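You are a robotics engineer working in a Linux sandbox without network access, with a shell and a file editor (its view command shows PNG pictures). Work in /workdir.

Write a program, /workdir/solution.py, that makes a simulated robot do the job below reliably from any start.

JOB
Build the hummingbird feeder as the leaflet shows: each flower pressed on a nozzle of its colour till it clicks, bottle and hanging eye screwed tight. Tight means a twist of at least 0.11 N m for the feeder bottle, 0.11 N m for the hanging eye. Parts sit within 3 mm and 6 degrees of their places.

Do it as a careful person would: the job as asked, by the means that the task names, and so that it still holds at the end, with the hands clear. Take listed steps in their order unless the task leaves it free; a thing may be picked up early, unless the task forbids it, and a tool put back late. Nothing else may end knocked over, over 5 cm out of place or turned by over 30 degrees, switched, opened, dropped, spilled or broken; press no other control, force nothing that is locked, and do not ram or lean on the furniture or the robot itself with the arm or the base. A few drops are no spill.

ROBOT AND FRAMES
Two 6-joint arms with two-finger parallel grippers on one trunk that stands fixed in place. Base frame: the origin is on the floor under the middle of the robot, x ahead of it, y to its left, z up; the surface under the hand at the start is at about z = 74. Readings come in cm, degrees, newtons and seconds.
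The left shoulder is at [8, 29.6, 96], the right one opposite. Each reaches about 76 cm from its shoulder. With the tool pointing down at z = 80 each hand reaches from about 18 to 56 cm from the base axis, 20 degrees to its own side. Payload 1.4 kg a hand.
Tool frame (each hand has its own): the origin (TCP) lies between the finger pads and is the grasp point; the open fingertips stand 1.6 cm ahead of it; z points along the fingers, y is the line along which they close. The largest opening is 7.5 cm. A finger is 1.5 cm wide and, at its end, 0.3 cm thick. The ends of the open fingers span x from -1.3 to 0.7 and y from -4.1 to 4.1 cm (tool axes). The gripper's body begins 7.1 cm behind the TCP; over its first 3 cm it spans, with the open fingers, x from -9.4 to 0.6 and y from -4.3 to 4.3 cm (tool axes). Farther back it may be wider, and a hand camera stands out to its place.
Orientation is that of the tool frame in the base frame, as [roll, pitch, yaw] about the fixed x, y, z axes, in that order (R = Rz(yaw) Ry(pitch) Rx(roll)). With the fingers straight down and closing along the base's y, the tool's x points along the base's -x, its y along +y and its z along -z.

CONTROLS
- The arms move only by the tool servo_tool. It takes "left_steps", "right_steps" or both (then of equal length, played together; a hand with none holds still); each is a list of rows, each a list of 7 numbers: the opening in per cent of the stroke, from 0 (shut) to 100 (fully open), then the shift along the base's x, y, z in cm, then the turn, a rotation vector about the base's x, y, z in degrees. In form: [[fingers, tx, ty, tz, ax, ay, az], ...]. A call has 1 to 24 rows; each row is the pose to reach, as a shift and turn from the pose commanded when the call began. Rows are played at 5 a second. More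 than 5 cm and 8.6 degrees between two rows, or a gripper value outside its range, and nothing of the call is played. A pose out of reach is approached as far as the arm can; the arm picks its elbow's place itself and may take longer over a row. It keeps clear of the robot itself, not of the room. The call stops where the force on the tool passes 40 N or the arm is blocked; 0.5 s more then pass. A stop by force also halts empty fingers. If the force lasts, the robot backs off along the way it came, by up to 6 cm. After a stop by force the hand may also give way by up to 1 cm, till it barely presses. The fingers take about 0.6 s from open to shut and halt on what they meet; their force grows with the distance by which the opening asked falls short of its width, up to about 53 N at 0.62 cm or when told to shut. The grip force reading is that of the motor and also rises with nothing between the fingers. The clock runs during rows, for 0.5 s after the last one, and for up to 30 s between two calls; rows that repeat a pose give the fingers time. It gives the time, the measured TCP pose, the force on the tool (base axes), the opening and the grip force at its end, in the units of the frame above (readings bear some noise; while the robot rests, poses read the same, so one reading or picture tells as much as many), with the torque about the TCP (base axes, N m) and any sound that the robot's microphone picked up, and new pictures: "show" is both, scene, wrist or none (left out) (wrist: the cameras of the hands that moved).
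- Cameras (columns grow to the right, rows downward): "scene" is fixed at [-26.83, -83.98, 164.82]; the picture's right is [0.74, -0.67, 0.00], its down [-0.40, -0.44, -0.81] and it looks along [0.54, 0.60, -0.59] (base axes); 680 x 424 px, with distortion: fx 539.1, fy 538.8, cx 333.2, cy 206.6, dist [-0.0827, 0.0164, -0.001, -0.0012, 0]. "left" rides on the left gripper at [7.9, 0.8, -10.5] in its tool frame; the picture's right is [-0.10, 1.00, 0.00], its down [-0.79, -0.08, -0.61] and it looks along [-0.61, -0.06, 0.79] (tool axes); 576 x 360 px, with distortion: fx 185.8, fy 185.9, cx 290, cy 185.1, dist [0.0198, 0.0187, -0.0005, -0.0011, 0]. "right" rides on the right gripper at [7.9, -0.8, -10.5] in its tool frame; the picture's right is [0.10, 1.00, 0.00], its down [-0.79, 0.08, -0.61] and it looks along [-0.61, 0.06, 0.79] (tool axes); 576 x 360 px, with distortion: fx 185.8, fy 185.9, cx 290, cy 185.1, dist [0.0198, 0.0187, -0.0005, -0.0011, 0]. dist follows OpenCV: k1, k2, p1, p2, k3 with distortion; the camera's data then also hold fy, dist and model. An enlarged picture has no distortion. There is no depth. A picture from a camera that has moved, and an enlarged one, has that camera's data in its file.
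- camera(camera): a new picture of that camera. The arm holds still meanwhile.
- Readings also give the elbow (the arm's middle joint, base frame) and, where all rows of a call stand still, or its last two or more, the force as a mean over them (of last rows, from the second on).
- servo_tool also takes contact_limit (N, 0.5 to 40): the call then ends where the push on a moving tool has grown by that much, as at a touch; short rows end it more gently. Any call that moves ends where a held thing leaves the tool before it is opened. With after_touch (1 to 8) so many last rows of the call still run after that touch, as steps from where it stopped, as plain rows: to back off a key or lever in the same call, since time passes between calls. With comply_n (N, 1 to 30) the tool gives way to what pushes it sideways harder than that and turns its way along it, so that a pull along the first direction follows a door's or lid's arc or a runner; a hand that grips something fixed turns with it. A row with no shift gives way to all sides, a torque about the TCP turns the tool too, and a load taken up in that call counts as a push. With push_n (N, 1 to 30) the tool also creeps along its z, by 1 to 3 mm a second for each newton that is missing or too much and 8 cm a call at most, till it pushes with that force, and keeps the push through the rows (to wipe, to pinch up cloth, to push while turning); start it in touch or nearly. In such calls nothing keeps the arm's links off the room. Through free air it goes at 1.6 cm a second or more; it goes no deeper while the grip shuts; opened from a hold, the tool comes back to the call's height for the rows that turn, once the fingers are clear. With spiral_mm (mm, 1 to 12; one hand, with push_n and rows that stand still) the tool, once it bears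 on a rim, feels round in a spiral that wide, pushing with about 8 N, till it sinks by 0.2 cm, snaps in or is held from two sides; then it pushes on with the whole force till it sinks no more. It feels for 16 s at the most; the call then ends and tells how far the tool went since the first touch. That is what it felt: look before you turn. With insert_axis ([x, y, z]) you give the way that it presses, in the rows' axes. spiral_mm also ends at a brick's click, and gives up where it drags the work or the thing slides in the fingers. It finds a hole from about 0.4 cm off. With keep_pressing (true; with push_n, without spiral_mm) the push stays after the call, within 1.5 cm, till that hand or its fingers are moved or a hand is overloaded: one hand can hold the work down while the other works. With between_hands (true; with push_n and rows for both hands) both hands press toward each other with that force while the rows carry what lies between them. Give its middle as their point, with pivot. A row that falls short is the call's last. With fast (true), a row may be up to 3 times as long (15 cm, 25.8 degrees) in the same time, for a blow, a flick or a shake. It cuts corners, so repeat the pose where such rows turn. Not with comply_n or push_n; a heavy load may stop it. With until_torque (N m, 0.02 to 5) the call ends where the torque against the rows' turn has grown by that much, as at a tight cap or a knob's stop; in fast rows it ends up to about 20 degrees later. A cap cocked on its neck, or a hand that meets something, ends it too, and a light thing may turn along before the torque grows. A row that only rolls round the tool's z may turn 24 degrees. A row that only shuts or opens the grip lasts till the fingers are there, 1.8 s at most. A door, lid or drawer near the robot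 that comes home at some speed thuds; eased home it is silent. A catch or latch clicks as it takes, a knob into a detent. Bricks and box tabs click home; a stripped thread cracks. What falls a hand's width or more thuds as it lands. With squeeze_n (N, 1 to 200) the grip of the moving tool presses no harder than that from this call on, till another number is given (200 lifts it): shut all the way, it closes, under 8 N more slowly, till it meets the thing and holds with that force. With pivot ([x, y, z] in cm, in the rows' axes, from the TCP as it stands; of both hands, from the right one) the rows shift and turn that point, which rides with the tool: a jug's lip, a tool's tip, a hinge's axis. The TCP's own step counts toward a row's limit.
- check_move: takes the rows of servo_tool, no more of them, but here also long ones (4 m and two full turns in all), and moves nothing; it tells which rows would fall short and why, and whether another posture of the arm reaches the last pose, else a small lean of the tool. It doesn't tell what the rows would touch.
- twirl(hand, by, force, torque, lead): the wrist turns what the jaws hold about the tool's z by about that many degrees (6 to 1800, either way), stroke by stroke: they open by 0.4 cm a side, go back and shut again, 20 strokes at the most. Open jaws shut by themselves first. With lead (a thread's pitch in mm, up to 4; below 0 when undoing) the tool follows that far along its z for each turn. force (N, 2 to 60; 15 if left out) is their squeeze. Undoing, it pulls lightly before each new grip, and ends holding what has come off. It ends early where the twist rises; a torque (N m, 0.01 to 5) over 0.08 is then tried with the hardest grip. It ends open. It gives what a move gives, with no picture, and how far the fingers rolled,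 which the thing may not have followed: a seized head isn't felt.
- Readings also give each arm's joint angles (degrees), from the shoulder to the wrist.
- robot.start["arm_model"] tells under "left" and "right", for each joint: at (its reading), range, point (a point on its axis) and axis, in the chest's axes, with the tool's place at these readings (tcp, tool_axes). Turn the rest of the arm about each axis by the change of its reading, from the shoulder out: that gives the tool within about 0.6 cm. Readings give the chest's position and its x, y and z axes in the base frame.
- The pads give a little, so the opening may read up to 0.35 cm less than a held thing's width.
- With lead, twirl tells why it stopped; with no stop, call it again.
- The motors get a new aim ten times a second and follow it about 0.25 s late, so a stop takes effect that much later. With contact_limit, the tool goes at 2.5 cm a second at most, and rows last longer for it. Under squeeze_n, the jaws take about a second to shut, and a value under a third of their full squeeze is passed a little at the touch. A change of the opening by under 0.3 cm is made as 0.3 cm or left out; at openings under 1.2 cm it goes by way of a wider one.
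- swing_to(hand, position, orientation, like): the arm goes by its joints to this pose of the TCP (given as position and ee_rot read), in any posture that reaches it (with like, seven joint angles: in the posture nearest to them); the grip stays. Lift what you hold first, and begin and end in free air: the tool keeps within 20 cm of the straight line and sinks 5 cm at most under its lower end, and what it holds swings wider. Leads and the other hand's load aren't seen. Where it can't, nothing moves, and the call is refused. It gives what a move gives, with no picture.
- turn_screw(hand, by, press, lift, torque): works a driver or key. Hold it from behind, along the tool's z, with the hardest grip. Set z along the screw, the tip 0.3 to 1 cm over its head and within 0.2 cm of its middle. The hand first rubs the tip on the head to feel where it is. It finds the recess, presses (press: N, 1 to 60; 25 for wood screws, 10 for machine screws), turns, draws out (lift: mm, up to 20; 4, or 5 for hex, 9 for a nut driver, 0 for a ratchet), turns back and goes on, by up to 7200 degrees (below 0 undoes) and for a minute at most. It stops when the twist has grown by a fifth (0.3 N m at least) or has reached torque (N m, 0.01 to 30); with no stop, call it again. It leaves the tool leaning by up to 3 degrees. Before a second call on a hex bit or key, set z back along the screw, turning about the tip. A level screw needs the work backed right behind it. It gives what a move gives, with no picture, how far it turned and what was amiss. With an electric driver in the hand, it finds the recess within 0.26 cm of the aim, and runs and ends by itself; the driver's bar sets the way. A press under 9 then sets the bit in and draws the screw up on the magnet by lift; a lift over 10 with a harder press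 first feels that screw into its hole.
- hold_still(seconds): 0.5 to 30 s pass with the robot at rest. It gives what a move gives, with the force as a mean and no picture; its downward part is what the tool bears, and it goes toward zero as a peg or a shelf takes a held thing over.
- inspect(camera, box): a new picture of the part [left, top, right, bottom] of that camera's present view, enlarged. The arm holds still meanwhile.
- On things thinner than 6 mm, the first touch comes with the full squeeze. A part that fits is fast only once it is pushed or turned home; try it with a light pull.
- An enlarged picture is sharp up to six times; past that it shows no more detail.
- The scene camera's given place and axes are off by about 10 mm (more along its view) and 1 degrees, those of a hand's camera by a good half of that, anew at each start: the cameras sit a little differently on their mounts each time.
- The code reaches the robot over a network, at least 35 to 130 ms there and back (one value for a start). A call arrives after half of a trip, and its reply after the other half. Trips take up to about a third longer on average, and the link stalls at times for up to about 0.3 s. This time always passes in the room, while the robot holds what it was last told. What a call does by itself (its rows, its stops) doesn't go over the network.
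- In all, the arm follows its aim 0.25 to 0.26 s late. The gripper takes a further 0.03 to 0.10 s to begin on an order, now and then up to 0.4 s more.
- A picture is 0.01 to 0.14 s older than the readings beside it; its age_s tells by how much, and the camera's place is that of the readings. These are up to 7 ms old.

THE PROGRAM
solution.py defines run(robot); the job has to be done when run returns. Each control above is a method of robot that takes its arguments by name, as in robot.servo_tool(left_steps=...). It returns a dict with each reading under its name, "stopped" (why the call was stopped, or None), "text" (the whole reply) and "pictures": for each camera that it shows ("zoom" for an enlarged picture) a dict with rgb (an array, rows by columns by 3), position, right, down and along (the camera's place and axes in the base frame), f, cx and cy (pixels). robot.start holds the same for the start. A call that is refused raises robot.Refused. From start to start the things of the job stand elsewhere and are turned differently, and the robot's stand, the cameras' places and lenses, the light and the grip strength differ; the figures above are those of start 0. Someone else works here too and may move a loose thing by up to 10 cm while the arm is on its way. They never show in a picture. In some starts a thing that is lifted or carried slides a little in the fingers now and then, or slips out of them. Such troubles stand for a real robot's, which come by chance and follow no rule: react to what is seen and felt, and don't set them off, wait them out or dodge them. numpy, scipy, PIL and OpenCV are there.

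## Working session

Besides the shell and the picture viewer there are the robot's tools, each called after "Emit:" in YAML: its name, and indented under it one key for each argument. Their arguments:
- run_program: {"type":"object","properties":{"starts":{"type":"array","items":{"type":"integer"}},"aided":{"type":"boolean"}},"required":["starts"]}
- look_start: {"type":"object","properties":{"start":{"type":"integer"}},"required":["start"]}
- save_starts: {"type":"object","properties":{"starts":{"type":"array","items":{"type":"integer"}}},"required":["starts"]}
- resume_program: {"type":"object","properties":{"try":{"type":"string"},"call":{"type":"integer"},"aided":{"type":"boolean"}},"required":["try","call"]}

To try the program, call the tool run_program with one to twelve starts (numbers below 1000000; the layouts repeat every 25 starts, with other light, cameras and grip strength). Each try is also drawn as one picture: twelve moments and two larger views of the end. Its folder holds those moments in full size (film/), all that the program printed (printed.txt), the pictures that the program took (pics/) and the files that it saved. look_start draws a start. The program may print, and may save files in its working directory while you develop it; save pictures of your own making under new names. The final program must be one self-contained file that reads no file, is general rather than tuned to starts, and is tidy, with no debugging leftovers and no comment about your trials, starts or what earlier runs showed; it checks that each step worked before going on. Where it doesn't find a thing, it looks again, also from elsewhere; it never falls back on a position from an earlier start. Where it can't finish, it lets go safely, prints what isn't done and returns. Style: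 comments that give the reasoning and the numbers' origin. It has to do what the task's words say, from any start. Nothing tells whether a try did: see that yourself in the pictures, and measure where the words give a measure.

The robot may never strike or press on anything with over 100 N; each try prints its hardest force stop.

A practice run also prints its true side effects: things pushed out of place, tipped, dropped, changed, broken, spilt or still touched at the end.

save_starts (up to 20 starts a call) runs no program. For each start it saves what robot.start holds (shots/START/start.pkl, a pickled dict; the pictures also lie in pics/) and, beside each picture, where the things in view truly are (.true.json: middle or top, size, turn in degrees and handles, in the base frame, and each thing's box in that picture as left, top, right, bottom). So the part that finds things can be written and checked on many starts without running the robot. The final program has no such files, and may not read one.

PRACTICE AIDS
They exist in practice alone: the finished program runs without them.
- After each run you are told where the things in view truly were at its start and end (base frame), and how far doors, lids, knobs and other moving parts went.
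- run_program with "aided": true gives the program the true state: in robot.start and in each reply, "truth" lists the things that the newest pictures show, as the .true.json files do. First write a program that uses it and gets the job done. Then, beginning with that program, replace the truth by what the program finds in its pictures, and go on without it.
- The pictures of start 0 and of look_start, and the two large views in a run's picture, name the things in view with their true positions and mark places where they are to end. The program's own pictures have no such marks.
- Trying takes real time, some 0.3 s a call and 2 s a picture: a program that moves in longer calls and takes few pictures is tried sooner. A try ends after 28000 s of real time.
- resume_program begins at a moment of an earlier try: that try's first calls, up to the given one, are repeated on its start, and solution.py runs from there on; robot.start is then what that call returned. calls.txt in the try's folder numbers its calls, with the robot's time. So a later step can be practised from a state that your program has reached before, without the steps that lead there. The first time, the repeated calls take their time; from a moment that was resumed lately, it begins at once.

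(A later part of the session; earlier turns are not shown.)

```bash
cd /workdir; cat src/60_bench.py
```

```text
# ------------------------------------------------- looking and finding room

# About how many cm the hand moves for a degree of each joint.
JOINT_SWEEP = np.array([.8, .7, .55, .4, .3, .2])
# The leaflet stands at the far side of the table, no nearer than this, and leans back by 1 in 2.
LEAFLET_X = 70
# The room to keep on the way from table, platform, things and leaflet. Over the table it is more
# than the small parts are high, in case one has been moved unseen.
WAY_ROOM = np.array([4.5, 2, 2, 0])
# The share of an outline that must lie on edges. A part that is elsewhere gets a quarter at most; one
# that is there gets two thirds or more, but in the shadow of hand or hood only about a half.
CLEAR, FAINT = 0.55, 0.36


class Bench:
    """The robot at its table: what it believes, how it looks, and how it gets about."""

    def __init__(self, robot):
        self.robot, self.beliefs = robot, Beliefs()
        self.left, self.right = self.arms = [Arm(robot, self.beliefs, side) for side in SIDE]
        self.scene = Camera(self.beliefs, 'scene', None, picture_pose(robot.start['pictures']['scene']), 1.2, 1.0)
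        self.lenses = {camera.name: View(robot.start['pictures'][camera.name], camera)
                       for camera in (self.scene, self.left.camera, self.right.camera)}
        parts = [BASIN, COVER, HOOD, BOTTLE, CUP, EYE] + [YELLOW_FLOWER] * 3 + [WHITE_FLOWER] * 3
        self.things = [Thing(self.beliefs, part) for part in parts]
        self.basin, self.cover, self.hood, self.bottle, self.cup, self.eye, *self.flowers = self.things
        self.dish = Thing(self.beliefs, DISH)
        self.things.append(self.dish)
        self.nozzles_told = False  # whether a picture has told the yellow nozzles from the white ones
        self.random = np.random.default_rng(0)

    def other(self, arm):
        return self.right if arm is self.left else self.left

    def family(self, thing):
        """A thing with all that it rests on and all that rests on those, the lowest one first."""
        root = [t for t in [thing] + thing.carriers() if isinstance(t, Thing)][-1]
        return [root] + [t for t in self.things if root in t.carriers()]

    def lens(self, camera):
        """The camera's plain view as it would be now, for working out what it would show."""
        view = self.lenses[camera.name]
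        view.T = camera.pose()
        return view

    def picture(self, camera, points=None):
        """A new picture, enlarged to the given points if there are any."""
        if points is None:
            return View(self.robot.camera(camera=camera.name)['pictures'][camera.name], camera)
        lens = self.lens(camera)
        pixels = np.clip(lens.pixels(points), 0, lens.size)
        # Beyond 6 times, or 32 pixels to the cm, there is no more detail than the shapes have.
        least = max(1 / 6, lens.scale(np.mean(points, 0)) / 32)
        half = lens.size / 2 * np.clip(((np.ptp(pixels, axis=0) + 12) / lens.size).max(), least, 1)
        middle = np.clip((pixels.min(0) + pixels.max(0)) / 2, half, lens.size - half)
        box = np.r_[middle - half, middle + half].astype(int).tolist()
        return View(self.robot.inspect(camera=camera.name, box=box)['pictures']['zoom'], camera)

    def bodies(self, camera, without=()):
        """All that may stand before or behind a thing in that camera's pictures."""
        bodies = [(thing.part.solids, thing.pose()) for thing in self.things if thing.known and thing not in without]
        for arm in self.arms:
            bodies += arm.bodies(with_links=arm is not camera.parent)
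        return bodies + [([PLATFORM], np.eye(4))]

    def match(self, view, thing, seen=None):
        """Fit a thing's outline in a view, within what is believed of both."""
        view.T = view.camera.pose()
        effect, doubt = self.beliefs.doubt(thing, view.camera, thing.about)
        # No single picture is trusted beyond 0.2 mm and a sixth of a pixel, or 0.3 % in depth.
        ray = thing.middle - view.place
        doubt[:3, :3] += np.eye(3) * (0.02 + 0.16 / view.scale(thing.middle)) ** 2 + np.outer(ray, ray) * 0.003 ** 2
        doubt[3:, 3:] += np.eye(3) * 0.2 ** 2
        others = self.bodies(view.camera, [thing])
        return effect, Fit(view, thing.part.solids, thing.about, thing.pose(), doubt, others, seen)

    def measure(self, view, thing, shaded=False):
        """Learn from a thing's outline in a view; false if it is not there."""
        effect, fit = self.match(view, thing)
        shaded = shaded or thing.parent in self.arms or (fit.count > 120 and len(self.family(thing)) > 1)
        if fit.quality < (FAINT if shaded else CLEAR) or fit.surprise > 5.5:
            return False
        self.beliefs.learn(effect, fit)
        return True

    def measure_all(self, view, things):
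        """Measure those things that the view takes in, large ones first; returns those seen."""
        things = [t for t in things
                  if t.known and t.tracked and view.shows(view.pixels(t.middle), -3 * view.scale(t.middle))]
        things.sort(key=lambda t: -t.part.radius * view.scale(t.middle))
        seen = [thing for thing in things if self.measure(view, thing)]
        if self.cover in things and self.cover.parent is self.basin and self.turn_cover(view):
            self.measure(view, self.cover)
        return seen

    def turn_cover(self, view):
        """Set the cover's believed turn by the colours of its nozzles and flowers; true if it was wrong.

        The outline alone fits every 60 degrees, with yellow and white exchanged. What a hand
        hides is known well enough only for its own camera.
        """
        if any(arm is not view.camera.parent and length(arm.place - self.cover.place) < 15 for arm in self.arms):
            return False
        riders, points, colours = [flower for flower in self.flowers if flower.parent is self.cover], [], []
        for k in range(6):
            place, colour = nozzle_place(k), (YELLOW, WHITE)[k % 2]
            taken = any(length((flower.local()[:3, 3] - place)[:2]) < 2 for flower in riders)
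            points += [place + circle(radius, 2.0 * taken, 8) for radius in (0.8, 1.35)] + [place[None] @ rz(30).T]
            colours += [colour] * 8 + [colour if taken else RED] * 8 + [RED]
        turns = np.arange(0, 360, 5)
        points = np.vstack([apply(self.cover.pose() @ pose(R=rz(turn)), np.vstack(points)) for turn in turns])
        pixels, view.T = view.pixels(points), view.camera.pose()
        before = cast(self.bodies(view.camera, [self.cover, *riders]), view.place, unit(points - view.place))[0]
        free = (view.shows(pixels) & (before > length(points - view.place))).reshape(len(turns), -1)
        if free.mean() < 0.45:
            return False
        seen, expected = sample(view.tints, pixels.reshape(len(turns), -1, 2))[..., :2], TINT[colours, :2]
        fits = np.array([contrasts(tints[ok]) @ contrasts(expected[ok]) for tints, ok in zip(seen, free)])
        self.nozzles_told |= fits.max() > 0.6
        if fits.max() < max(0.6, fits[[-1, 0, 1]].max() + 0.12):
            return False
        self.cover.put(self.basin, self.cover.local() @ pose(R=rz(turns[fits.argmax()])), [.08, .08, .05, .3, .3, 4])
        return True

    def look(self, camera, thing):
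        """Measure a thing in a picture that is enlarged to it; false if it is not there."""
        view = self.picture(camera, apply(thing.pose(), thing.about + 1.15 * (thing.part.skin - thing.about)))
        return self.measure(view, thing, thing.part.colour in (WHITE, PINK) and camera is not self.scene)

    def find_fingers(self, arm):
        """The camera sits up to a cm off its given place: fit it to the fingers that it sees."""
        hand = Node(self.beliefs, arm, np.eye(4), np.zeros(6))
        seen = 0
        for opening in (FULL_GAP, 2.5):
            arm.grip(opening)
            fingers = grid([-3, 1.5], [-opening / 2 - 2.5, opening / 2 + 2.5], [-2, 2])
            view = self.picture(arm.camera, apply(arm.pose(), fingers))
            effect, doubt = self.beliefs.doubt(hand, arm.camera, hand.about)
            doubt += np.diag([0.02] * 3 + [0.1] * 3) ** 2
            fit = Fit(view, finger_solids(arm.gap), hand.about, arm.pose(), doubt, [([PALM], arm.pose())])
            if fit.quality > CLEAR:
                self.beliefs.learn(effect, fit)
                seen += 1
        return seen == 2

    def obstacles(self, arm, ignore=()):
        """(pose inverse, bulk cylinders) of all that this arm and its load must not touch.

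        A lost thing counts at its last place while it is searched for, as it is likely to be near.
        """
        return [(inverse(t.pose()), t.part.bulk) for t in self.things if t not in ignore and arm not in t.carriers()]

    def load(self, arm):
        """Points on all that the arm carries, in its tool frame."""
        back, carried = inverse(arm.pose()), [t for t in self.things if arm in t.carriers()]
        return np.vstack([np.zeros((0, 3))] + [apply(back @ t.pose(), t.part.skin) for t in carried])

    def room(self, arm, T, obstacles, points=np.zeros((0, 3))):
        """How far hand, forearm and more points of the tool frame are from the table, the
        platform, the obstacles and the leaflet."""
        elbow, pitch = skeleton(arm.side, joints_for(arm.side, T))[0][1:3]
        radii = np.r_[HAND_BALLS[:, 3], np.full(7, 4.0), np.zeros(len(points))]
        points = np.vstack([apply(T, HAND_BALLS[:, :3]), np.linspace(elbow, pitch, 7), apply(T, points)])
        height = points[:, 2] - TABLE_Z
        plate = np.maximum(PLATFORM.corners.min(0) - points, points - PLATFORM.corners.max(0))
        gaps = np.array([height, length(np.maximum(plate, 0)) - 0.5, LEAFLET_X + 0.5 * height - points[:, 0]])
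        return np.insert((gaps - radii).min(1), 2, distance_to(obstacles, points, radii))

    def route(self, arm, T, wanted):
        """Joint readings on a way to T that keeps the `wanted` room, or None.

        Where the straight way is barred, trees grow from both ends till they meet (RRT-connect).
        """
        obstacles = self.obstacles(arm)
        points = np.vstack([self.load(arm)] + [finger_points(gap) for gap in (arm.gap, arm.opening or arm.gap)])
        start, goal, ends = arm.q, arm.joints(T), [arm.pose(), T]
        rooms = [self.room(arm, end, obstacles, points) for end in ends]

        def free(q):
            # Near either end, the need grows from the room that this end has.
            here = arm.pose(q=q)
            needs = [room - 0.3 + 0.25 * length(here[:3, 3] - end[:3, 3]) for room, end in zip(rooms, ends)]
            return (self.room(arm, here, obstacles, points) >= np.min([wanted, *needs], 0)).all()

        def steps(a, b):
            return np.linspace(a, b, int(2 + length((b - a) * JOINT_SWEEP) / 1.5))[1:]

        def grow(tree, target):
            way = min(tree, key=lambda way: length((way[-1] - target) * JOINT_SWEEP))
            for k, q in enumerate(itertools.takewhile(free, steps(way[-1], target))):
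                way = way + [q]
                if k % 3 == 2:
                    tree.append(way)
            return way

        trees, halfway = [[[start]], [[goal]]], forward(arm.side, (start + goal) / 2)
        arches = [goal] + [joints_for(arm.side, shifted(halfway, rise * UP)) for rise in (3, 6, 10, 15)]
        for k in range(300):
            anywhere = start + self.random.random() * (goal - start) + self.random.normal(size=6) * min(3 + k, 25)
            target = np.clip(arches[k] if k < len(arches) else anywhere, JOINT_LOW + 1, JOINT_HIGH - 1)
            first = grow(trees[k % 2], target)
            second = grow(trees[1 - k % 2], first[-1])
            if np.allclose(first[-1], second[-1]):
                way = (first + second[::-1])[::-1 if k % 2 else 1]
                for _ in range(40 if k else 0):
                    i, j = sorted(self.random.integers(len(way), size=2))
                    cut = list(steps(way[i], way[j]))
                    if len(cut) < j - i and all(map(free, cut)):
                        way[i + 1:j + 1] = cut
                return way[2:-1:2] + [goal] if k else [goal]
        return None

    def travel(self, arm, T):
        way = self.route(arm, T, WAY_ROOM) or self.route(arm, T, WAY_ROOM / 2)
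        if way is None:
            raise Trouble(f'there is no free way for the {arm.side} hand')
        arm.refuge, back = None, way[-2::-1] + [arm.q]
        try:
            arm.follow(way)
            if length(arm.place - T[:3, 3]) > 2:
                raise Blocked(f'the {arm.side} hand did not get where it should')
        except Blocked:
            arm.follow(back, push=0)
            raise

    def park(self, arm):
        """Out to the side, clear of the other arm and of the scene camera's view."""
        T = pose([16, 55 * SIDE[arm.side], 99], hand_axes(70 * SIDE[arm.side]))
        if length(arm.place - T[:3, 3]) > 3:
            self.travel(arm, T)

    def take_turn(self, arm):
        """Only one arm at a time works over the table."""
        self.park(self.other(arm))


def distance_to(obstacles, points, radii=0.0):
    least = np.inf
    for back, bulk in obstacles:
        local = apply(back, points)
        out = length(local[:, :2])[:, None] - bulk[:, 0]
        over = np.maximum(bulk[:, 1] - local[:, 2:], local[:, 2:] - bulk[:, 2])
        gaps = np.hypot(np.maximum(out, 0), np.maximum(over, 0)) + np.minimum(np.maximum(out, over), 0)
        least = min(least, (gaps.min(1) - radii).min())
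    return least
```

```bash
cd /workdir; cat src/50_arm.py src/65_survey.py
```

```text
# -------------------------------------------------------------------- arms

FULL_GAP = 7.5
EMPTY_GAP = 0.35  # half of the thinnest place that is gripped, the eye's ring
# N m per radian, from the force readings against the joints' lag behind their commands.
JOINT_STIFFNESS = np.array([80, 80, 80, 10, 10, 10])
# What may be wrong in an arm's readings, as (usual value, deviation): the joints' zeros, the
# seat of its foot, the seat of the gripper, sag under its own weight, and a rest that changes
# with the posture. Together they make the 2 to 6 degrees that the readings are said to be off.
ARM_ERRORS = np.array([(0, 2.2)] * 6
                      + [(0, .8), (0, .8), (0, .6), (-.4, 1), (-1.3, 1), (0, 1)]
                      + [(.1, .15), (0, .15), (-.35, .15), (0, .5), (-.3, .5), (0, .5)]
                      + [(.3, .4), (.3, .4), (.5, .6), (.4, .5)]
                      + [(0, .1)] * 3 + [(0, .25)] * 3)
# The play in the gears, as the hand's camera shows it: yaw and shoulder trail their readings by this much.
BACKLASH = np.array([.15, .055, 0, 0, 0, 0])
# How far friction usually holds each joint behind its command, from the readings of free moves.
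SLACK = np.array([.3, .85, .42, .38, .28, .35])
# The soft arm swings on after a sudden halt, so the last row of a fine move is split in these shares.
EASING = (.55, .82, .95)


class Arm:
    """One arm: where its tool truly is, and moves that allow for the joints' friction.

    A joint comes to rest behind its command by its `slack`, in the `way` it last moved, so that
    much is added to every command. Rows are relative to the last command, which cannot be read
    and is lost at a stop; so each move through free air corrects both `command` and `slack`.
    """

    def __init__(self, robot, beliefs, side):
        self.robot, self.beliefs, self.side = robot, beliefs, side
        self.own = beliefs.add(ARM_ERRORS[:, 1], ARM_ERRORS[:, 0])
        self.foot = pose(arm_foot(side) - 6 * UP)
        self.way, self.lag = np.zeros(6), Beliefs()
        self.command_error, self.slack_error = self.lag.add([.4] * 3 + [.8] * 3), self.lag.add([.22] * 6)
        self.opening, self.held, self.width = FULL_GAP, None, 0.0
        self.home = False  # whether the held part is, or may be, fast on the feeder
        self.refuge = None  # the place in free air from which the tool has gone straight into close quarters
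        self.command = self.aim = self.q = self.joints_read(robot.start)
        self.gap, self.twist = robot.start[side + '_finger_gap'], 0.0
        mount = inverse(forward(side, self.q)) @ picture_pose(robot.start['pictures'][side])
        self.camera = Camera(beliefs, side, self, mount, 0.5, 0.6)

    def joints_read(self, reply):
        turn = Rotation.from_euler('xyz', reply[self.side + '_ee_rot'], degrees=True).as_matrix()
        return joints_for(self.side, pose(reply[self.side + '_position'], turn))

    def read(self, reply, ways=0):
        """Take in a reply; `ways` are the signs of those joints' last moves that took up all play."""
        q = self.joints_read(reply)
        q = np.clip(np.where(ways, q - ways, self.q), q - BACKLASH, q + BACKLASH)
        moved = length(q - self.q)
        keep = np.exp(-moved / 30) * (0.85 if moved > 0.2 else 1)
        self.beliefs.fade(self.own[22:], keep, (1 - keep ** 2) * np.diag(ARM_ERRORS[22:, 1] ** 2))
        # The last centimetre or two of reach that the readings show may not be there in truth.
        stretch = 0.06 * (min(q[2], 55) - min(self.q[2], 55)) * rz(q[0])[:, 0]
        self.beliefs.fade(self.own[22:25], 1, np.outer(stretch, stretch))
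        # Sag and friction change with the load on the joints.
        keep = np.exp(-moved / 60)
        self.lag.fade(self.slack_error, keep, (1 - keep ** 2) * 0.22 ** 2 * np.eye(6))
        self.lag.fade(self.command_error, 1, (0.0015 * moved + 0.025) ** 2 * np.eye(6))
        self.q, self.gap, self.twist = q, reply[self.side + '_finger_gap'], reply[self.side + '_torque'][2]
        self.home = self.home or 'snap' in (reply.get('heard') or '')

    @property
    def slack(self):
        return np.clip(SLACK + self.lag.x[self.slack_error], 0.05, 1.6)

    def numbers(self):
        return self.own

    def pose(self, x=None, q=None):
        """The true pose of the tool at the joint readings q."""
        errors, q = (self.beliefs.x if x is None else x)[self.own], self.q if q is None else q
        places, tool = skeleton(self.side, q)
        levers = (apply(tool, [-4, 0, -9.5]) - places) @ rz(q[0]) / 30
        q = q + errors[:6] + np.r_[0, errors[18:22] * [*levers[:3, 0], -levers[3, 1]], 0]
        T = self.foot @ pose(errors[6:9], rot(errors[9:12])) @ inverse(self.foot) @ forward(self.side, q)
        return nudged(T @ pose(errors[12:15], rot(errors[15:18])), errors[22:])

    @property
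    def place(self):
        return self.pose()[:3, 3]

    def joints(self, T, rounds=2, most_lean=10):
        """The joint readings at which the tool truly has the pose T.

        High up or far out, wrist or elbow come to their ends; a steep tool then leans out a little, to keep its place.
        """
        q = joints_for(self.side, T)
        for _ in range(rounds):
            q = joints_for(self.side, T @ inverse(self.pose(q=q)) @ forward(self.side, q))
        for _ in range(most_lean):
            if q[3] > highest(q)[3] - 2 or (q[2] < JOINT_LOW[2] and T[2, 2] < -0.7):
                T = nudged(T, np.r_[0, 0, 0, -rz(q[0])[:, 1]])
                q = joints_for(self.side, T @ inverse(self.pose(q=q)) @ forward(self.side, q))
        return q

    def bearing(self, point):
        return heading(point[:2] - self.foot[:2, 3])

    def distance(self, point):
        return length(point[..., :2] - self.foot[:2, 3])

    def bodies(self, with_links):
        solids = [(finger_solids(self.gap) + [PALM], self.pose())]
        if with_links:
            T = self.pose()
            chain = [self.foot[:3, 3] - 3 * UP, *skeleton(self.side, self.q)[0], apply(T, [-4.4, 0, -10])]
            links = [rod(a, b, 4.5) for a, b in zip(chain, chain[1:])]
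            solids.append((links + [rod(apply(T, [0, 0, -12]), apply(T, CAMERA_PLACE), 1.8)], np.eye(4)))
        return solids

    def send(self, poses, ways=0, **options):
        """Play commanded poses as rows, in as many calls as it takes."""
        for first in range(0, len(poses), 24):
            start, batch = forward(self.side, self.command), poses[first:first + 24]
            rows = [[100 * self.opening / FULL_GAP, *change_between(start, T).tolist()] for T in batch]
            try:
                reply = self.robot.servo_tool(**{self.side + '_steps': rows}, **options)
            except self.robot.Refused as refusal:
                self.aim = self.q
                raise Trouble(f'a move of the {self.side} hand was refused: {refusal}') from refusal
            self.read(reply, ways)
            self.command = joints_for(self.side, batch[-1])
            if reply['stopped'] or 'out of reach' in reply['text']:
                self.lag.fade(self.command_error, 1, np.eye(6))
            if reply['stopped']:
                self.command, self.aim, self.way = self.q, self.q, np.zeros(6)
            if self.held is not None and (self.gap < EMPTY_GAP or 'left the tool' in (reply['stopped'] or '')):
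                self.miss_load()
            if reply['stopped']:
                raise Trouble(f'the {self.side} hand was stopped: {reply["stopped"]}')

    def miss_load(self):
        """The held thing has slipped out. It may still stand between the fingers, so they leave straight upwards."""
        thing, self.held, self.aim = self.held, None, self.q
        thing.lose()
        self.opening = min(FULL_GAP, self.width + 1.2)
        rise = TABLE_Z + thing.part.height + 2.5 - self.place[2]
        if rise > 0:
            self.refuge = self.place + rise * UP
        raise Trouble(f'the {thing.name} has left the {self.side} hand')

    def follow(self, path, pace=3.5, push=None, eased=False, fast=False):
        """Go through the joint angles in `path`, at most `pace` cm and 7 degrees a row.

        `push` is the force in N with which the tool shall bear down meanwhile; it is 0 for a
        move that may end in a touch and None for one through free air.
        """
        poses, command, run = [forward(self.side, self.command)], self.command, np.zeros(6)
        for q in path:
            way = np.where(np.abs(q - self.aim) > 0.1, np.sign(q - self.aim), self.way)
            run = run * (way == self.way) + np.abs(q - self.aim)
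            aim = np.clip(q + way * self.slack + self.strain(q, push), JOINT_LOW - 3, JOINT_HIGH - 0.4)
            poses += self.rows_between(command, aim, pace, 20 if fast else 7)
            command, self.aim, self.way = aim, q, way
        ways = self.way * (run > 0.5)
        end = [nudged(poses[-2], share * change_between(*poses[-2:])) for share in EASING if eased] + [poses[-1]] * 2
        self.send(poses[1:-1] + end, ways, **({'fast': True} if fast else {}))
        if push is None:
            self.aim = self.q
            self.learn_lag(ways)

    def learn_lag(self, ways):
        """Correct the command and the slack of the joints that moved by where the tool has come to rest."""
        here, command = forward(self.side, self.q), forward(self.side, self.command)
        J = slopes(lambda q: change_between(here, forward(self.side, q)), self.q)
        effect = np.c_[np.eye(6), -J * ways]
        # Even the same move ends 1 mm and 0.15 degrees a joint apart; a joint at rest is anywhere in its slack.
        noise = np.diag([.1] * 3 + [.05] * 3) ** 2 + (J * np.where(ways, .15, 1.5 * self.slack) ** 2) @ J.T
        surprise = change_between(command, forward(self.side, self.q + ways * self.slack))
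        # Friction alone keeps the tool within about a cm of where it is expected.
        if length(surprise[:3]) > 1.5 + 2.5 * np.sqrt(self.lag.P[:3, :3].diagonal().max()):
            self.lag.fade(self.command_error, 1, 0.5 * np.eye(6))
            raise Blocked(f'the {self.side} hand was held back by {length(surprise[:3]):.1f} cm')
        self.lag.weigh(effect, surprise, noise)
        self.command = joints_for(self.side, nudged(command, self.lag.x[self.command_error]))
        self.lag.x[self.command_error] = 0

    def strain(self, q, push):
        """How far each joint's command must lead for a force straight down at the TCP."""
        if not push:
            return 0
        levers = slopes(lambda q: forward(self.side, q)[2, 3], q) * np.degrees(0.01)
        return np.degrees(-push * levers / JOINT_STIFFNESS)

    def rows_between(self, a, b, pace, turn=7):
        count = 1
        while True:
            poses = [forward(self.side, q) for q in np.linspace(a, b, count + 1)]
            steps = np.array([change_between(A, B) for A, B in zip(poses, poses[1:])])
            excess = max(length(steps[:, :3]).max() / pace, length(steps[:, 3:]).max() / turn)
            if excess <= 1:
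                return poses[1:]
            count = int(count * excess) + 1

    def line(self, T):
        """Joint readings along the straight way to T."""
        start = self.pose(q=self.aim)
        change = change_between(start, T)
        count = int(1 + max(length(change[:3]) / 2, length(change[3:]) / 10))
        return [self.joints(nudged(start, change * (k + 1) / count)) for k in range(count)]

    def slide(self, T, pace=1.0, push=None, eased=False):
        self.follow(self.line(T), pace, push, eased)

    def settle(self, T, onward, tolerance=0.12):
        """Come to T with every joint's slack taken up in the way it must move next, along `onward`."""
        for _ in range(4):
            q = self.joints(T)
            way = np.where(self.joints(shifted(T, onward)) >= q, 1, -1)
            self.follow([q - 0.7 * way, q], 1.5, eased=True)
            miss = self.place - T[:3, 3]
            if length(np.cross(miss, unit(onward))) < tolerance and length(miss) < 2.5 * tolerance:
                break

    def descend(self, T, pace=1.0):
        """Go straight to T, where the tool may touch something; what it falls short by is asked for once more."""
        way = unit(T[:3, 3] - self.place)
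        self.slide(T, pace, 0, eased=True)
        short = (T[:3, 3] - self.place) @ way
        if short > 0.25:
            self.slide(shifted(T, way * min(short, 0.6)), pace, 0, eased=True)

    def relax(self):
        """Stop pressing on whatever the tool touches."""
        self.follow([self.q], push=0)

    def withdraw(self):
        self.slide(pose(self.refuge, self.pose()[:3, :3]), 1.5)
        self.refuge = None

    def grip(self, opening, **options):
        self.opening = float(np.clip(opening, 0, FULL_GAP))
        self.send([forward(self.side, self.command)] * 3, **options)


# ------------------------------------------------------- finding the parts

# Six overlapping patches of the table, each enough for one enlarged picture.
PATCHES = [grid([x - 19, x + 19], [y - 23, y + 23], [TABLE_Z]) for x in (35, 65) for y in (-39, 0, 39)]
# Places from which a hand looks over the table: bearing from the arm's foot (counted outwards),
# distance, height and tilt. The first three take in all that the arm can reach.
LOOKOUTS = [(-40, 36, 97, 5), (-5, 42, 99, 15), (25, 34, 97, 0),
            (-25, 46, 90, 10), (10, 46, 90, 10), (-60, 42, 97, 0), (0, 26, 95, -10), (-15, 56, 90, 25)]


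class Survey(Bench):

    def __init__(self, robot):
        super().__init__(robot)
        # The table's ends are not seen; it surely reaches as far to each side as the parts lay at first.
        self.strip = None

    def missing(self):
        return [thing for thing in self.things if not thing.found and thing is not self.dish]

    def search(self, view, wanted, heaped):
        """Search a view for things of one kind, either on the open table or `heaped` on and against
        other things; returns those that were found."""
        part, found = wanted[0].part, []
        for place in blobs(view, part, apply(wanted[0].rests[-1], part.middle)[2])[:10]:
            # A patch belongs to the thing that was right there, else to one that is missing, else
            # to the nearest one, which someone may have moved by 10 cm.
            claims = {t: length((t.middle - place)[:2]) if t.found else 3.5 for t in wanted if t not in found}
            thing = min(claims, key=claims.get, default=None)
            if thing is None or claims[thing] > 14 or view.scale(place) < (6 if part is EYE else 3.3):
                continue
            family, ray = self.family(thing), unit(place - view.place)
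            others, obstacles = self.bodies(view.camera, family), self.obstacles(None, family)
            (distance,), (colour,), _ = cast(others, view.place, ray[None])
            crowded = colour != GROUND or distance_to(obstacles, place[None]) < 0.5
            if crowded != heaped or colour in (UNKNOWN, DARK) or colour == part.colour != RED:
                continue
            lift = heaped * max(0, view.place[2] + distance * ray[2] - TABLE_Z) * UP
            riders = [(t.part.solids, inverse(thing.pose()) @ t.pose()) for t in family[1:]]
            score, T, rest = max((sighting(view, part, shifted(rest, lift), place, others, riders, 10 if heaped else 2)
                                  for rest in thing.rests), key=lambda sighted: sighted[0])
            # The feeder is like nothing else, but its flowers may have turned with it.
            if score > LEAST_SCORE[part] - 0.3 * bool(riders) - 0.1 * heaped:
                self.adopt(view, thing, T, rest)
                found.append(thing)
        return found

    def adopt(self, view, thing, T, rest):
        """Believe that a thing is where the view seems to show it at T, in a rest unless it may lean on another."""
        upright = abs(rest[2, 2]) > 0.99
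        rested = pose(R=rz(heading(T[:3, 0] * rest[0, 0] if upright else T[:3, 2]))) @ rest
        middle = apply(rested, thing.about)
        rested = shifted(rested, view.at_height(view.pixels(apply(T, thing.about)), middle[2]) - middle)
        family = self.family(thing)
        self.nozzles_told &= self.cover not in family
        if len(family) == 1 and distance_to(self.obstacles(None, family), apply(rested, thing.part.skin)) < 0.5:
            thing.put(None, rested, [10, 10, 1, 10, 10, 20])
        else:
            thing.put(None, rested, on_table(10, 20, upright))
            thing.rests = [min(RESTS[thing.part], key=lambda other: abs(other[2, 2] - rest[2, 2]))]
        effect, fit = self.match(view, thing, T)
        if fit.count:
            self.beliefs.learn(effect, fit)

    def update(self, view, heaped=False):
        """Measure all that a view shows, and search it for what is missing or has been moved."""
        seen = self.measure_all(view, self.things)
        if heaped and self.cover.parent is self.basin:
            self.turn_cover(view)
        for part in LEAST_SCORE:
            loose = self.missing() if heaped else [t for t in self.things if t.parent is None and t not in seen]
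            wanted = [thing for thing in loose if thing.part is part]
            if wanted:
                view.T = view.camera.pose()
                seen += self.search(view, wanted, heaped)

    def sweep(self, camera, only_missing=True, heaped=False):
        """Go over the table with a camera: one plain picture, then patch by patch."""
        if camera is not self.scene:
            self.update(self.picture(camera), heaped)
        for patch in PATCHES:
            lens = self.lens(camera)
            if (self.missing() or not only_missing) and lens.shows(lens.pixels(patch.mean(0))):
                self.update(self.picture(camera, patch), heaped)

    def look_out(self, arm, lookout):
        """Take the hand to a lookout; false if the feeder is in the way there."""
        bearing, distance, z, tilt = lookout
        bearing *= SIDE[arm.side]
        T = pose(arm.foot[:3, 3] * [1, 1, 0] + rz(bearing) @ [distance, 0, z], hand_axes(bearing, tilt))
        if self.room(arm, T, self.obstacles(arm), finger_points(FULL_GAP))[2] < 3:
            return False
        self.take_turn(arm)
        self.travel(arm, T)
        return True

    def survey(self):
        """Find all parts, and with their help the errors of arms and cameras."""
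        for arm in self.arms:
            self.park(arm)
        self.sweep(self.scene, only_missing=False)
        for arm in self.arms[::-1]:
            fingers_seen = False
            for lookout in LOOKOUTS[:3]:
                self.look_out(arm, lookout)
                fingers_seen = fingers_seen or self.find_fingers(arm)
                self.update(self.picture(arm.camera))
            if not fingers_seen:
                raise Trouble(f'the {arm.side} camera does not show its fingers')
        self.hunt()
        sides = np.concatenate([apply(thing.pose(), thing.part.skin)[:, 1] for thing in self.things if thing.known])
        self.strip = sides.min(), sides.max()

    def hunt(self):
        """Look from more and more places until no part is missing; at last also on top of other things."""
        arms = sorted(self.arms, key=lambda arm: -arm.place[0])
        for lookouts, heaped in ((LOOKOUTS[:3], False), (LOOKOUTS[3:], False), (LOOKOUTS, True)):
            for arm in arms:
                for lookout in lookouts:
                    if self.missing() and self.look_out(arm, lookout):
                        self.sweep(arm.camera, heaped=heaped)
                        self.sweep(self.scene, heaped=heaped)
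            for thing in self.missing():
                thing.rests = RESTS[thing.part]
        if self.missing():
            raise Gone(f'the {self.missing()[0].name} is nowhere to be seen')
```

```bash
cd /workdir; cat src/70_handling.py
```

```text
# ------------------------------------------------------ picking and placing

# The middle of the pads' tips in the tool frame.
PAD_TIP = np.array([-0.15, 0, 1.52])
# Beyond these tilts the palm (negative) or the camera (positive) meets the table.
TILTS = (0, 10, -10, 20, -20, 30, -30, 38, -38, 44, 48, 52)
# Where a part is taken when it stands, lies or is upside down: height on its axis, width there,
# how far the tips go past that point, and how far above it the hand waits and looks.
FLOWER_GRIPS = [(1.78, 3.11, .8, 3.2), (1.78, 3.11, .8, 3.6), (.4, 1.8, .8, 3.2)]
GRIPS = {BASIN: [(4.4, 3.18, 1.3, 3.8)], COVER: [(1.3, 4.5, .65, 3.2)], HOOD: [(2.85, 2.7, .65, 3.2)],
         CUP: [(1.3, 4.4, .8, 3.2), (.95, 4.4, .9, 4.2), (.6, 4.4, .8, 3.2)],
         YELLOW_FLOWER: FLOWER_GRIPS, WHITE_FLOWER: FLOWER_GRIPS,
         BOTTLE: [(9.9, 5.6, 1.2, 3.6), (8.5, 5.6, .9, 4.9)], EYE: [(2.69, .82, .9, 2.8), (.55, 2.45, .6, 3.2)]}
# With the cover on, only the end of the basin's post stands free.
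POST_END = (5.1, 3.18, .45, 3.2)
# Squeeze in N: firm, as the parts are rigid and are pressed or twisted in the same grip.
SQUEEZE = 40
# How high the gripped place stands above the table on a part that lies.
LYING_TOPS = {BOTTLE: 5.62, CUP: 4.46, YELLOW_FLOWER: 3.0, WHITE_FLOWER: 3.0}
# How far a held thing may shift and turn in the fingers on one way.
SLIDE = np.array([.15, .05, .15, 1.5, 2.5, 1.5])
# Tilts and rolls for a thing that is too far off for a grasp. The arm reaches furthest with the hand
# almost level, and then the hand has to lie on its side to keep the camera off the table.
LEVEL_HAND, STEEP_HAND = ((67, 64, 60), (90, -90)), ((20, 30, 40, 50), (0, 90, -90))
# A petal is pinched with the tips this far from the flower's axis and this high over its foot: the lower
# finger just meets the tube, and comes up under the petal before the upper one can push it off.
PETAL_PINCH, PETAL_HEIGHT = 0.3, 1.5
# The first opening keeps that finger off the table. Small steps and a soft squeeze do not flick the flower away.
PETAL_OPENINGS, PETAL_SQUEEZE = (1.9, 1.55, 1.2, .87, .54), 7
# A push in N that is sure to keep a touch, in spite of the joints' friction.
LIGHT_PUSH = 2.5
# The feeder is built where the right hand can still turn the eye on its top, and both hands
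# reach its nozzles. The basin's perch and a finger's room make the radius that is kept clear.
SITE_RADIUS = 11.5


class Grasp:
    """The fingers closing along `across` on a thing, tilted about that line from pointing `down`."""

    def __init__(self, thing, grip, down, across, tilt):
        height, self.width, depth, self.rise = grip
        point, down = apply(thing.pose(), height * UP), unit(down - across * (across @ down))
        R = rot(-tilt * across) @ np.c_[np.cross(across, down), across, down]
        self.thing, self.point, self.opening = thing, height * UP, min(FULL_GAP, self.width + 1.5)
        self.held = inverse(pose(point - R @ (PAD_TIP - depth * UP), R)) @ thing.pose()
        # The tilt that the tool has when it holds the thing upright.
        self.slant = np.degrees(np.arctan2(-self.held[0, 2], -self.held[2, 2]))

    @property
    def T(self):
        return self.thing.pose() @ inverse(self.held)


def grasps(thing, tilts=TILTS, covered=False):
    """The ways to take a thing as it stands or lies."""
    T, part = thing.pose(), thing.part
    axis = T[:3, 2]
    if abs(axis[2]) > 0.8:
        # A flower sits firmly with one petal on one pad and two on the other; the eye by its flats.
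        step = {72: 36, 180: 180}.get(part.period, 15)
        grip, down = POST_END if covered else GRIPS[part][0 if axis[2] > 0 else -1], -axis * np.sign(axis[2])
        lines = [T[:3, :3] @ rz(turn)[:, 0] for turn in range(0, 360, step)]
    else:
        leans = range(-30, 31, 10) if part is BOTTLE else [0]
        grip, down = GRIPS[part][:2][-1], -UP
        lines = [sign * rot(axis * lean) @ unit(np.cross(UP, axis)) for lean in leans for sign in (1, -1)]
    return [Grasp(thing, grip, down, across, tilt) for across in lines for tilt in tilts]


def end_grasps(thing):
    """The ways to take the lying eye by its two ends: the only far-reaching ones if it lies across the arm."""
    axis = thing.pose()[:3, 2]
    if thing.part is not EYE or abs(axis[2]) > 0.8:
        return []
    # The ring's end may be down on the table, so the tips go as low as they can.
    grip = (1.95, 4.15, thing.middle[2] - TABLE_Z - 0.55, 3.2)
    return [Grasp(thing, grip, -UP, sign * unit(axis * [1, 1, 0]), tilt) for sign in (1, -1) for tilt in TILTS]


def backed_off(T, rise):
    """The tool drawn back, half along its fingers and half upwards, by about `rise` in height."""
    way = UP - T[:3, 2]
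    return shifted(T, way * rise / max(way[2], 1.5))


def lowest_tip(R):
    """The way from the TCP to the lowest edge of the shut fingertips, for the tool axes R."""
    corners = finger_points(0)
    corners = corners[corners[:, 2] > 1.5] @ R.T
    return corners[corners[:, 2] < corners[:, 2].min() + 0.1].mean(0)


def stretched_hands(bearing, tilts, rolls):
    return [hand_axes(bearing + swing, tilt) @ rz(roll)
            for swing in range(-24, 25, 8) for tilt in tilts for roll in rolls]


def steady_rests(part):
    """The ways in which a part is set down, the best first; the eye is too shaky on its foot."""
    return RESTS[part][:0:-1] if part is EYE else RESTS[part]


def crest(thing):
    """The place on a thing on which the fingertips bear to draw it."""
    part, T = thing.part, thing.pose()
    if abs(T[2, 2]) > 0.8:
        return np.r_[thing.middle[:2], apply(T, part.skin)[:, 2].max()]
    if part is EYE:
        # Its round foot would roll out from under them, so they bear on its ring, which lies flat or on its edge.
        return apply(T, GRIPS[EYE][0][0] * UP) + (0.3 if abs(T[2, 0]) > 0.7 else 1.4) * UP
    return np.r_[apply(T, GRIPS[part][1][0] * UP)[:2], TABLE_Z + LYING_TOPS[part]]


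def spun(T, step=15):
    return [T @ pose(R=rz(spin)) for spin in range(0, 360, step)]


class Goal:
    """Where a thing shall go: any of some `seats` in the frame of its host (None for the table).

    It is clear of the host at `clear` above its seat. `slants` is the range of Grasp.slant that will do.
    """

    def __init__(self, host, seats, clear=0.5, slants=(-180, 180)):
        self.host, self.seats, self.clear, self.slants = host, seats, clear, slants

    def pose(self, seat, height=0.0):
        raised = shifted(seat, height * UP)
        return raised if self.host is None else self.host.pose() @ raised


class Handling(Survey):

    def __init__(self, robot):
        super().__init__(robot)
        self.site = None
        # After a failure, chance enters the choices, so that the same thing is not tried again.
        self.whim = 0.0

    def choose(self, arm, options, gaps, most=np.inf):
        """The best (cost, anything) of (tool poses, anything) options, or None.

        The arm must reach all poses of an option with room round hand and forearm. `gaps` lists
        (points of the tool frame, obstacles) that may come closer than that in the first pose.
        """
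        rough = []
        for poses, extra in options:
            q = joints_for(arm.side, poses[0])
            if leeway(q) > -6:
                tilt = angle_between(poses[0][:3, 2], -UP)
                # A stretched arm sags, and answers poorly to small steps.
                cost = tilt ** 2 / 60 + 0.04 * abs(q[5]) + 0.05 * abs(q[4]) + 0.5 * max(0, 60 - q[2])
                rough.append((cost + self.whim * self.random.random(), poses, extra))
        best, obstacles = None, self.obstacles(arm)
        for cost, poses, extra in sorted(rough, key=lambda option: option[0]):
            if cost >= most:
                break
            spare = min(leeway(arm.joints(T, 1, 0)) for T in poses)
            cost += 1.5 * max(0, 8 - spare)
            if spare < 2 or cost >= most:
                continue
            body = min(self.room(arm, T, obstacles).min() for T in poses)
            tips = min(distance_to(near, apply(poses[0], points)) for points, near in gaps)
            cost += 15 * max(0, 1.2 - body) + 15 * max(0, 0.8 - tips)
            if body > 0.35 and tips > 0.15 and apply(poses[0], gaps[0][0])[:, 2].min() > TABLE_Z + 0.2 and cost < most:
                best, most = (cost, extra), cost
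        return best

    def choose_grasp(self, arm, options, most=np.inf):
        gaps = [(finger_points(options[0].opening), self.obstacles(arm, [options[0].thing]))]
        return self.choose(arm, [([g.T, backed_off(g.T, g.rise)], g) for g in options], gaps, most)

    def choose_seat(self, arm, thing, held, width, goal, most=np.inf):
        """The best (cost, seat) for a thing that has the pose `held` in the tool frame."""
        hosts = self.family(goal.host) if goal.host else []
        gaps = [(finger_points(width + 1.2), self.obstacles(arm, self.family(thing))),
                (apply(held, thing.part.skin), self.obstacles(arm, self.family(thing) + hosts))]
        options = [([goal.pose(seat, h) @ inverse(held) for h in (0, goal.clear + 1.5)], seat) for seat in goal.seats]
        return self.choose(arm, options, gaps, most)

    def plan(self, thing, goal, options):
        """The best (arm, grasp) with which a thing can be both taken and brought to a goal, or None."""
        groups = {}
        for grasp in options:
            if goal.slants[0] <= grasp.slant <= goal.slants[1]:
                groups.setdefault(round(grasp.slant / 4), []).append(grasp)
        best, most = None, np.inf
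        for key in sorted(groups, key=abs):
            for arm in self.arms:
                taking = self.choose_grasp(arm, groups[key], most)
                if taking:
                    cost, grasp = taking
                    placing = self.choose_seat(arm, thing, grasp.held, grasp.width, goal, most - cost)
                    if placing:
                        best, most = (arm, grasp), cost + placing[0]
        return best

    def see(self, arm, thing):
        """Measure a thing on the table, or the feeder, from the hand that is over it."""
        if self.look(arm.camera, thing):
            return
        view, family = self.picture(arm.camera), self.family(thing)
        others_seen = self.measure_all(view, [t for t in family if t is not thing])
        if not self.measure(view, thing):
            (thing if others_seen else family[0]).lose()
            raise Trouble(f'the {thing.name} is not where it was')

    def approach(self, arm, thing, T, rise):
        """Look at a thing from `rise` above the tool pose T, where the hand harms nothing if it has been moved."""
        above = backed_off(T, rise)
        if length(arm.place - above[:3, 3]) > 3 and leeway(arm.joints(above)) > 0:
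            self.travel(arm, above)
            if thing not in self.measure_all(self.picture(arm.camera), self.things):
                self.see(arm, thing)

    def see_held(self, arm, share=1.0):
        """Measure how the thing sits in the fingers, allowing for more and more of a slide."""
        for share in (share, 2.5, 5):
            arm.held.unsettle(SLIDE * share)
            if self.look(arm.camera, arm.held):
                return
        raise Trouble(f'the {arm.held.name} does not sit in the {arm.side} hand as it did')

    def close_on(self, arm, grasp):
        """Bring the open fingers round a thing from just above it, and shut them."""
        thing = grasp.thing
        arm.descend(grasp.T)
        if length(arm.place - grasp.T[:3, 3]) > 0.6:
            raise Trouble(f'the fingers met something beside the {thing.name}')
        arm.grip(0, squeeze_n=SQUEEZE)
        if arm.gap < EMPTY_GAP:
            thing.lose()
        if abs(arm.gap - grasp.width + 0.1) > 0.45:
            raise Trouble(f'the fingers closed to {arm.gap} cm on the {thing.name}')
        # Closing centres the thing between the pads, and may rock one that lies.
        held, upright = inverse(arm.pose()) @ thing.pose(), abs(thing.pose()[2, 2]) > 0.8
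        held[1, 3] -= apply(held, grasp.point)[1]
        thing.put(arm, held, [.05, .06, .05, .5, .5, 3] if upright else [.1, .06, .1, 4, 2, 4])
        arm.held, arm.width = thing, grasp.width

    def hover(self, arm, grasp):
        """Wait with open fingers just above a grasp, and correct it by what the hand's camera shows."""
        self.travel(arm, backed_off(grasp.T, grasp.rise))
        for _ in range(3):
            self.see(arm, grasp.thing)
            hover = backed_off(grasp.T, grasp.rise)
            miss = length(arm.place - hover[:3, 3])
            if miss > 2.5 or min(leeway(arm.joints(T)) for T in (grasp.T, hover)) < -1:
                raise Trouble(f'the {grasp.thing.name} is not where its grasp was planned')
            arm.settle(hover, grasp.T[:3, 3] - hover[:3, 3])
            if miss < 0.5:
                break
        arm.refuge = hover[:3, 3]

    def pick(self, arm, grasp):
        """Take a thing from the table; false if a closer look shows that this grasp will not do."""
        self.take_turn(arm)
        arm.opening = grasp.opening
        self.approach(arm, grasp.thing, grasp.T, grasp.rise + 5)
        if not self.choose_grasp(arm, [grasp]):
            return False
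        self.hover(arm, grasp)
        self.close_on(arm, grasp)
        arm.withdraw()
        self.see_held(arm)
        return True

    def take(self, thing, goal):
        """Get a thing into a hand so that it can be brought to a goal; returns that arm.

        If no grasp suits both ends, the thing is first put down in a better place or position.
        """
        for _ in range(8):
            plan = self.plan(thing, goal, grasps(thing, covered=self.cover.parent is thing))
            if plan is None:
                self.fetch(thing)
            elif self.pick(*plan):
                return plan[0]
        raise Trouble(f'no way is found to take the {thing.name}')

    def holding(self, arm, goal, seat, height):
        """The tool pose that holds the thing `height` above a seat."""
        return goal.pose(seat, height) @ inverse(arm.held.local())

    def carry(self, arm, goal):
        """Carry the held thing to above one of the goal's seats; returns that seat."""
        thing = arm.held
        choice = self.choose_seat(arm, thing, thing.local(), arm.gap, goal)
        if choice is None:
            raise Trouble(f'the {thing.name} cannot be brought to its place as it is held')
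        self.travel(arm, self.holding(arm, goal, choice[1], goal.clear + 1.5))
        return choice[1]

    def let_go(self, arm, thing, host, T, deviation):
        """Take the load off the held thing, believed at T on its host, and open the fingers."""
        thing.put(host, T, deviation)
        arm.held, arm.refuge = None, backed_off(arm.pose(), 3.2)[:3, 3]
        arm.relax()
        arm.grip(arm.gap + 1.2)

    def berths(self, thing, rest):
        """A goal of free places on the table, off the site and within easy reach of a hand."""
        upright, rest = abs(rest[2, 2]) > 0.99, shifted(rest, -apply(rest, thing.about) * [1, 1, 0])
        size = length(apply(rest, thing.part.skin)[:, :2]).max()
        obstacles, spots, seats = self.obstacles(None, [thing]), [], []
        low, high = np.clip(np.add(self.strip, [size / 2, -size / 2]), -46, 46)
        for spot in grid(np.arange(26, 57, 2), np.arange(low, high, 2), [0]):
            arm = min(self.arms, key=lambda arm: arm.distance(spot))
            # At about 36 cm from its foot, an arm can tilt its hand furthest to all sides.
            off, from_site = abs(arm.distance(spot) - 36), length((spot - self.site)[:2])
            room = min(distance_to(obstacles, spot + [[0, 0, TABLE_Z + 1]]), from_site - SITE_RADIUS + 1.5) - size
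            if off < (14 if upright else 5) and room > 2:
                cost = 0.1 * length((spot - thing.middle)[:2]) + 0.3 * off + 2 * max(0, off - 8)
                cost += 2 * max(0, 7 - room) + 0.3 * max(0, 28 - from_site)
                spots.append((cost + self.whim * self.random.random() / 2, arm.bearing(spot), spot))
        for _ in range(4):
            if spots:
                _, bearing, spot = min(spots, key=lambda s: s[0])
                spots = [s for s in spots if length(s[2] - spot) > 7]
                # A lying thing can be stood up unless its foot points at the arm.
                for turn in [0] if upright else (180, 140, -140, 100, -100, 70, -70):
                    seats += spun(pose(spot, rz(bearing + turn)) @ rest, 15 if upright else thing.part.period or 20)
        # A lying thing may have rocked in the fingers; it will rock back when it is let go.
        if thing.part.period and not upright:
            seats = [seat @ pose(R=rz(rock)) for seat in seats for rock in (0, 8, -8)]
        return Goal(None, seats)

    def set_down(self, arm, goal, rest=STANDING):
        """Put the held thing on the table, and see that it stays there."""
        thing = arm.held
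        seat = self.carry(arm, goal)
        with contextlib.suppress(Trouble):  # however it sits in the fingers, it has to be put down
            self.see_held(arm)
        self.measure_all(self.picture(arm.camera), [t for t in self.things if t is not thing])
        arm.settle(self.holding(arm, goal, seat, 1.2), -UP, 0.3)
        # The table's height is known to 3 mm; the soft joints make that a light touch.
        arm.descend(self.holding(arm, goal, seat, -0.2), 0.5)
        seat = shifted(seat, (thing.middle - apply(seat, thing.about)) * [1, 1, 0])
        self.let_go(arm, thing, None, seat, on_table(0.3, 5, abs(rest[2, 2]) > 0.99))
        thing.rests = [rest]
        arm.withdraw()
        if not self.look(arm.camera, thing) and not self.look(self.scene, thing):
            thing.lose()
            raise Trouble(f'the {thing.name} did not stay where it was set down')

    def fetch(self, thing):
        """Bring a thing into easy reach, as upright as one grasp allows."""
        rests, options = steady_rests(thing.part), grasps(thing, covered=self.cover.parent is thing)
        for rest in [rest for rest in rests if rest[2, 2] > thing.pose()[2, 2] - 0.1] or rests:
            goal = self.berths(thing, rest)
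            plan = self.plan(thing, goal, options) or self.plan(thing, goal, end_grasps(thing))
            if plan:
                if self.pick(*plan):
                    self.set_down(plan[0], goal, rest)
                return
        standing_flower = thing in self.flowers and thing.pose()[2, 2] > 0.8
        if not (standing_flower and self.tug(thing)) and not self.drag(thing):
            raise Trouble(f'the {thing.name} is out of reach')

    def pulls(self, thing):
        """(arm, shift) for the free ways on which a thing can be drawn to an arm, the best first."""
        skin, others = apply(thing.pose(), thing.part.skin), self.obstacles(None, [thing])
        arms = sorted(self.arms, key=lambda arm: arm.distance(thing.middle))
        for arm, far, aside in itertools.product(arms, (11, 7, 4), (0, 25, -25, 50, -50)):
            pull = -far * rz(arm.bearing(thing.middle) + aside)[:, 0]
            if min(distance_to(others, skin + pull * share) for share in (0.33, 0.67, 1)) > 0.8:
                yield arm, pull

    def tug(self, flower):
        """Bring a standing flower nearer by a petal's edge, as it tips over if drawn; false if there is no way."""
        petals = apply(flower.pose(), PETAL_HEIGHT * UP)
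        gaps = [(finger_points(PETAL_OPENINGS[0]), self.obstacles(None, [flower]))]
        for arm, pull in self.pulls(flower):
            poses = [pose(petals - PETAL_PINCH * unit(R[:, 2] * [1, 1, 0]) - R @ PAD_TIP, R)
                     for R in stretched_hands(arm.bearing(petals), *LEVEL_HAND)]
            options = [([shifted(T, way + back) for way in (0, pull / 2, pull) for back in (0, -2.2 * T[:3, 2])], T)
                       for T in poses]
            choice = self.choose(arm, options, gaps)
            if choice:
                self.pinch(arm, flower, choice[1], pull)
                return True
        return False

    def pinch(self, arm, flower, T, pull):
        self.take_turn(arm)
        arm.opening, back, planned = PETAL_OPENINGS[0], -2.2 * T[:3, 2], flower.middle

        def seen_pinch():
            self.see(arm, flower)
            if length(flower.middle - planned) > 2.5:
                raise Trouble(f'the {flower.name} is not where its pinch was planned')
            return shifted(T, flower.middle - planned)

        self.approach(arm, flower, T, 8)
        self.travel(arm, shifted(T, flower.middle - planned + back + 2.5 * UP))
        for _ in range(2):
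            arm.settle(shifted(seen_pinch(), back), -back, 0.2)
        arm.refuge = arm.place
        arm.descend(shifted(T, flower.middle - planned + back / 4), 0.5)
        arm.descend(seen_pinch(), 0.3)
        # Until it is set down, the flower may spring out of this grip to anywhere.
        flower.lose()
        for opening in PETAL_OPENINGS[1:]:
            arm.grip(opening, squeeze_n=PETAL_SQUEEZE)
        if arm.gap < PETAL_OPENINGS[-1] + 0.03:
            raise Trouble(f'the fingers missed the petal of the {flower.name}')
        start, arm.refuge = arm.pose(), arm.refuge + pull
        arm.slide(shifted(start, 1.3 * UP), push=0)
        arm.slide(shifted(start, pull + 1.3 * UP), 1.5)
        arm.descend(shifted(start, pull - 0.1 * UP), 0.4)
        flower.put(None, shifted(flower.pose(), (arm.place - start[:3, 3]) * [1, 1, 0]), on_table(0.7, 10))
        arm.grip(PETAL_OPENINGS[0])
        arm.withdraw()
        self.see(arm, flower)

    def drag(self, thing):
        """Lay the shut fingers on a thing and draw it nearer; false if there is no way."""
        top = crest(thing)
        for hand, (arm, pull) in itertools.product((LEVEL_HAND, STEEP_HAND), self.pulls(thing)):
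            # The tips press a little beyond the middle, or the friction on the table tips the thing towards the hand.
            poses = [pose(top - 0.5 * unit(pull) - lowest_tip(R), R) for R in stretched_hands(arm.bearing(top), *hand)]
            options = [([U, backed_off(U, 2.2), shifted(U, pull / 2), shifted(U, pull)], U) for U in poses]
            choice = self.choose(arm, options, [(finger_points(0), self.obstacles(None, [thing]))])
            if choice:
                self.draw(arm, thing, choice[1], pull)
                return True
        return False

    def draw(self, arm, thing, T, pull):
        self.take_turn(arm)
        planned, arm.opening = crest(thing), 2.5
        self.approach(arm, thing, T, 8)
        self.travel(arm, backed_off(shifted(T, crest(thing) - planned), 3))
        self.see(arm, thing)
        T, arm.opening = shifted(T, crest(thing) - planned), 0
        arm.settle(shifted(T, 1.5 * UP), -UP, 0.3)
        arm.refuge = arm.place + UP
        arm.descend(shifted(T, -0.2 * UP), 0.4)
        start = arm.pose()
        arm.slide(start, 0.5, LIGHT_PUSH)
        arm.slide(shifted(start, pull), 0.8, LIGHT_PUSH)
        moved = shifted(thing.pose(), (arm.place - start[:3, 3]) * [1, 1, 0])
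        thing.put(None, moved, on_table(1, 20, abs(moved[2, 2]) > 0.8))
        arm.refuge = arm.place + 3.5 * UP
        arm.relax()
        arm.withdraw()
        arm.grip(2.5)
        self.see(arm, thing)
```

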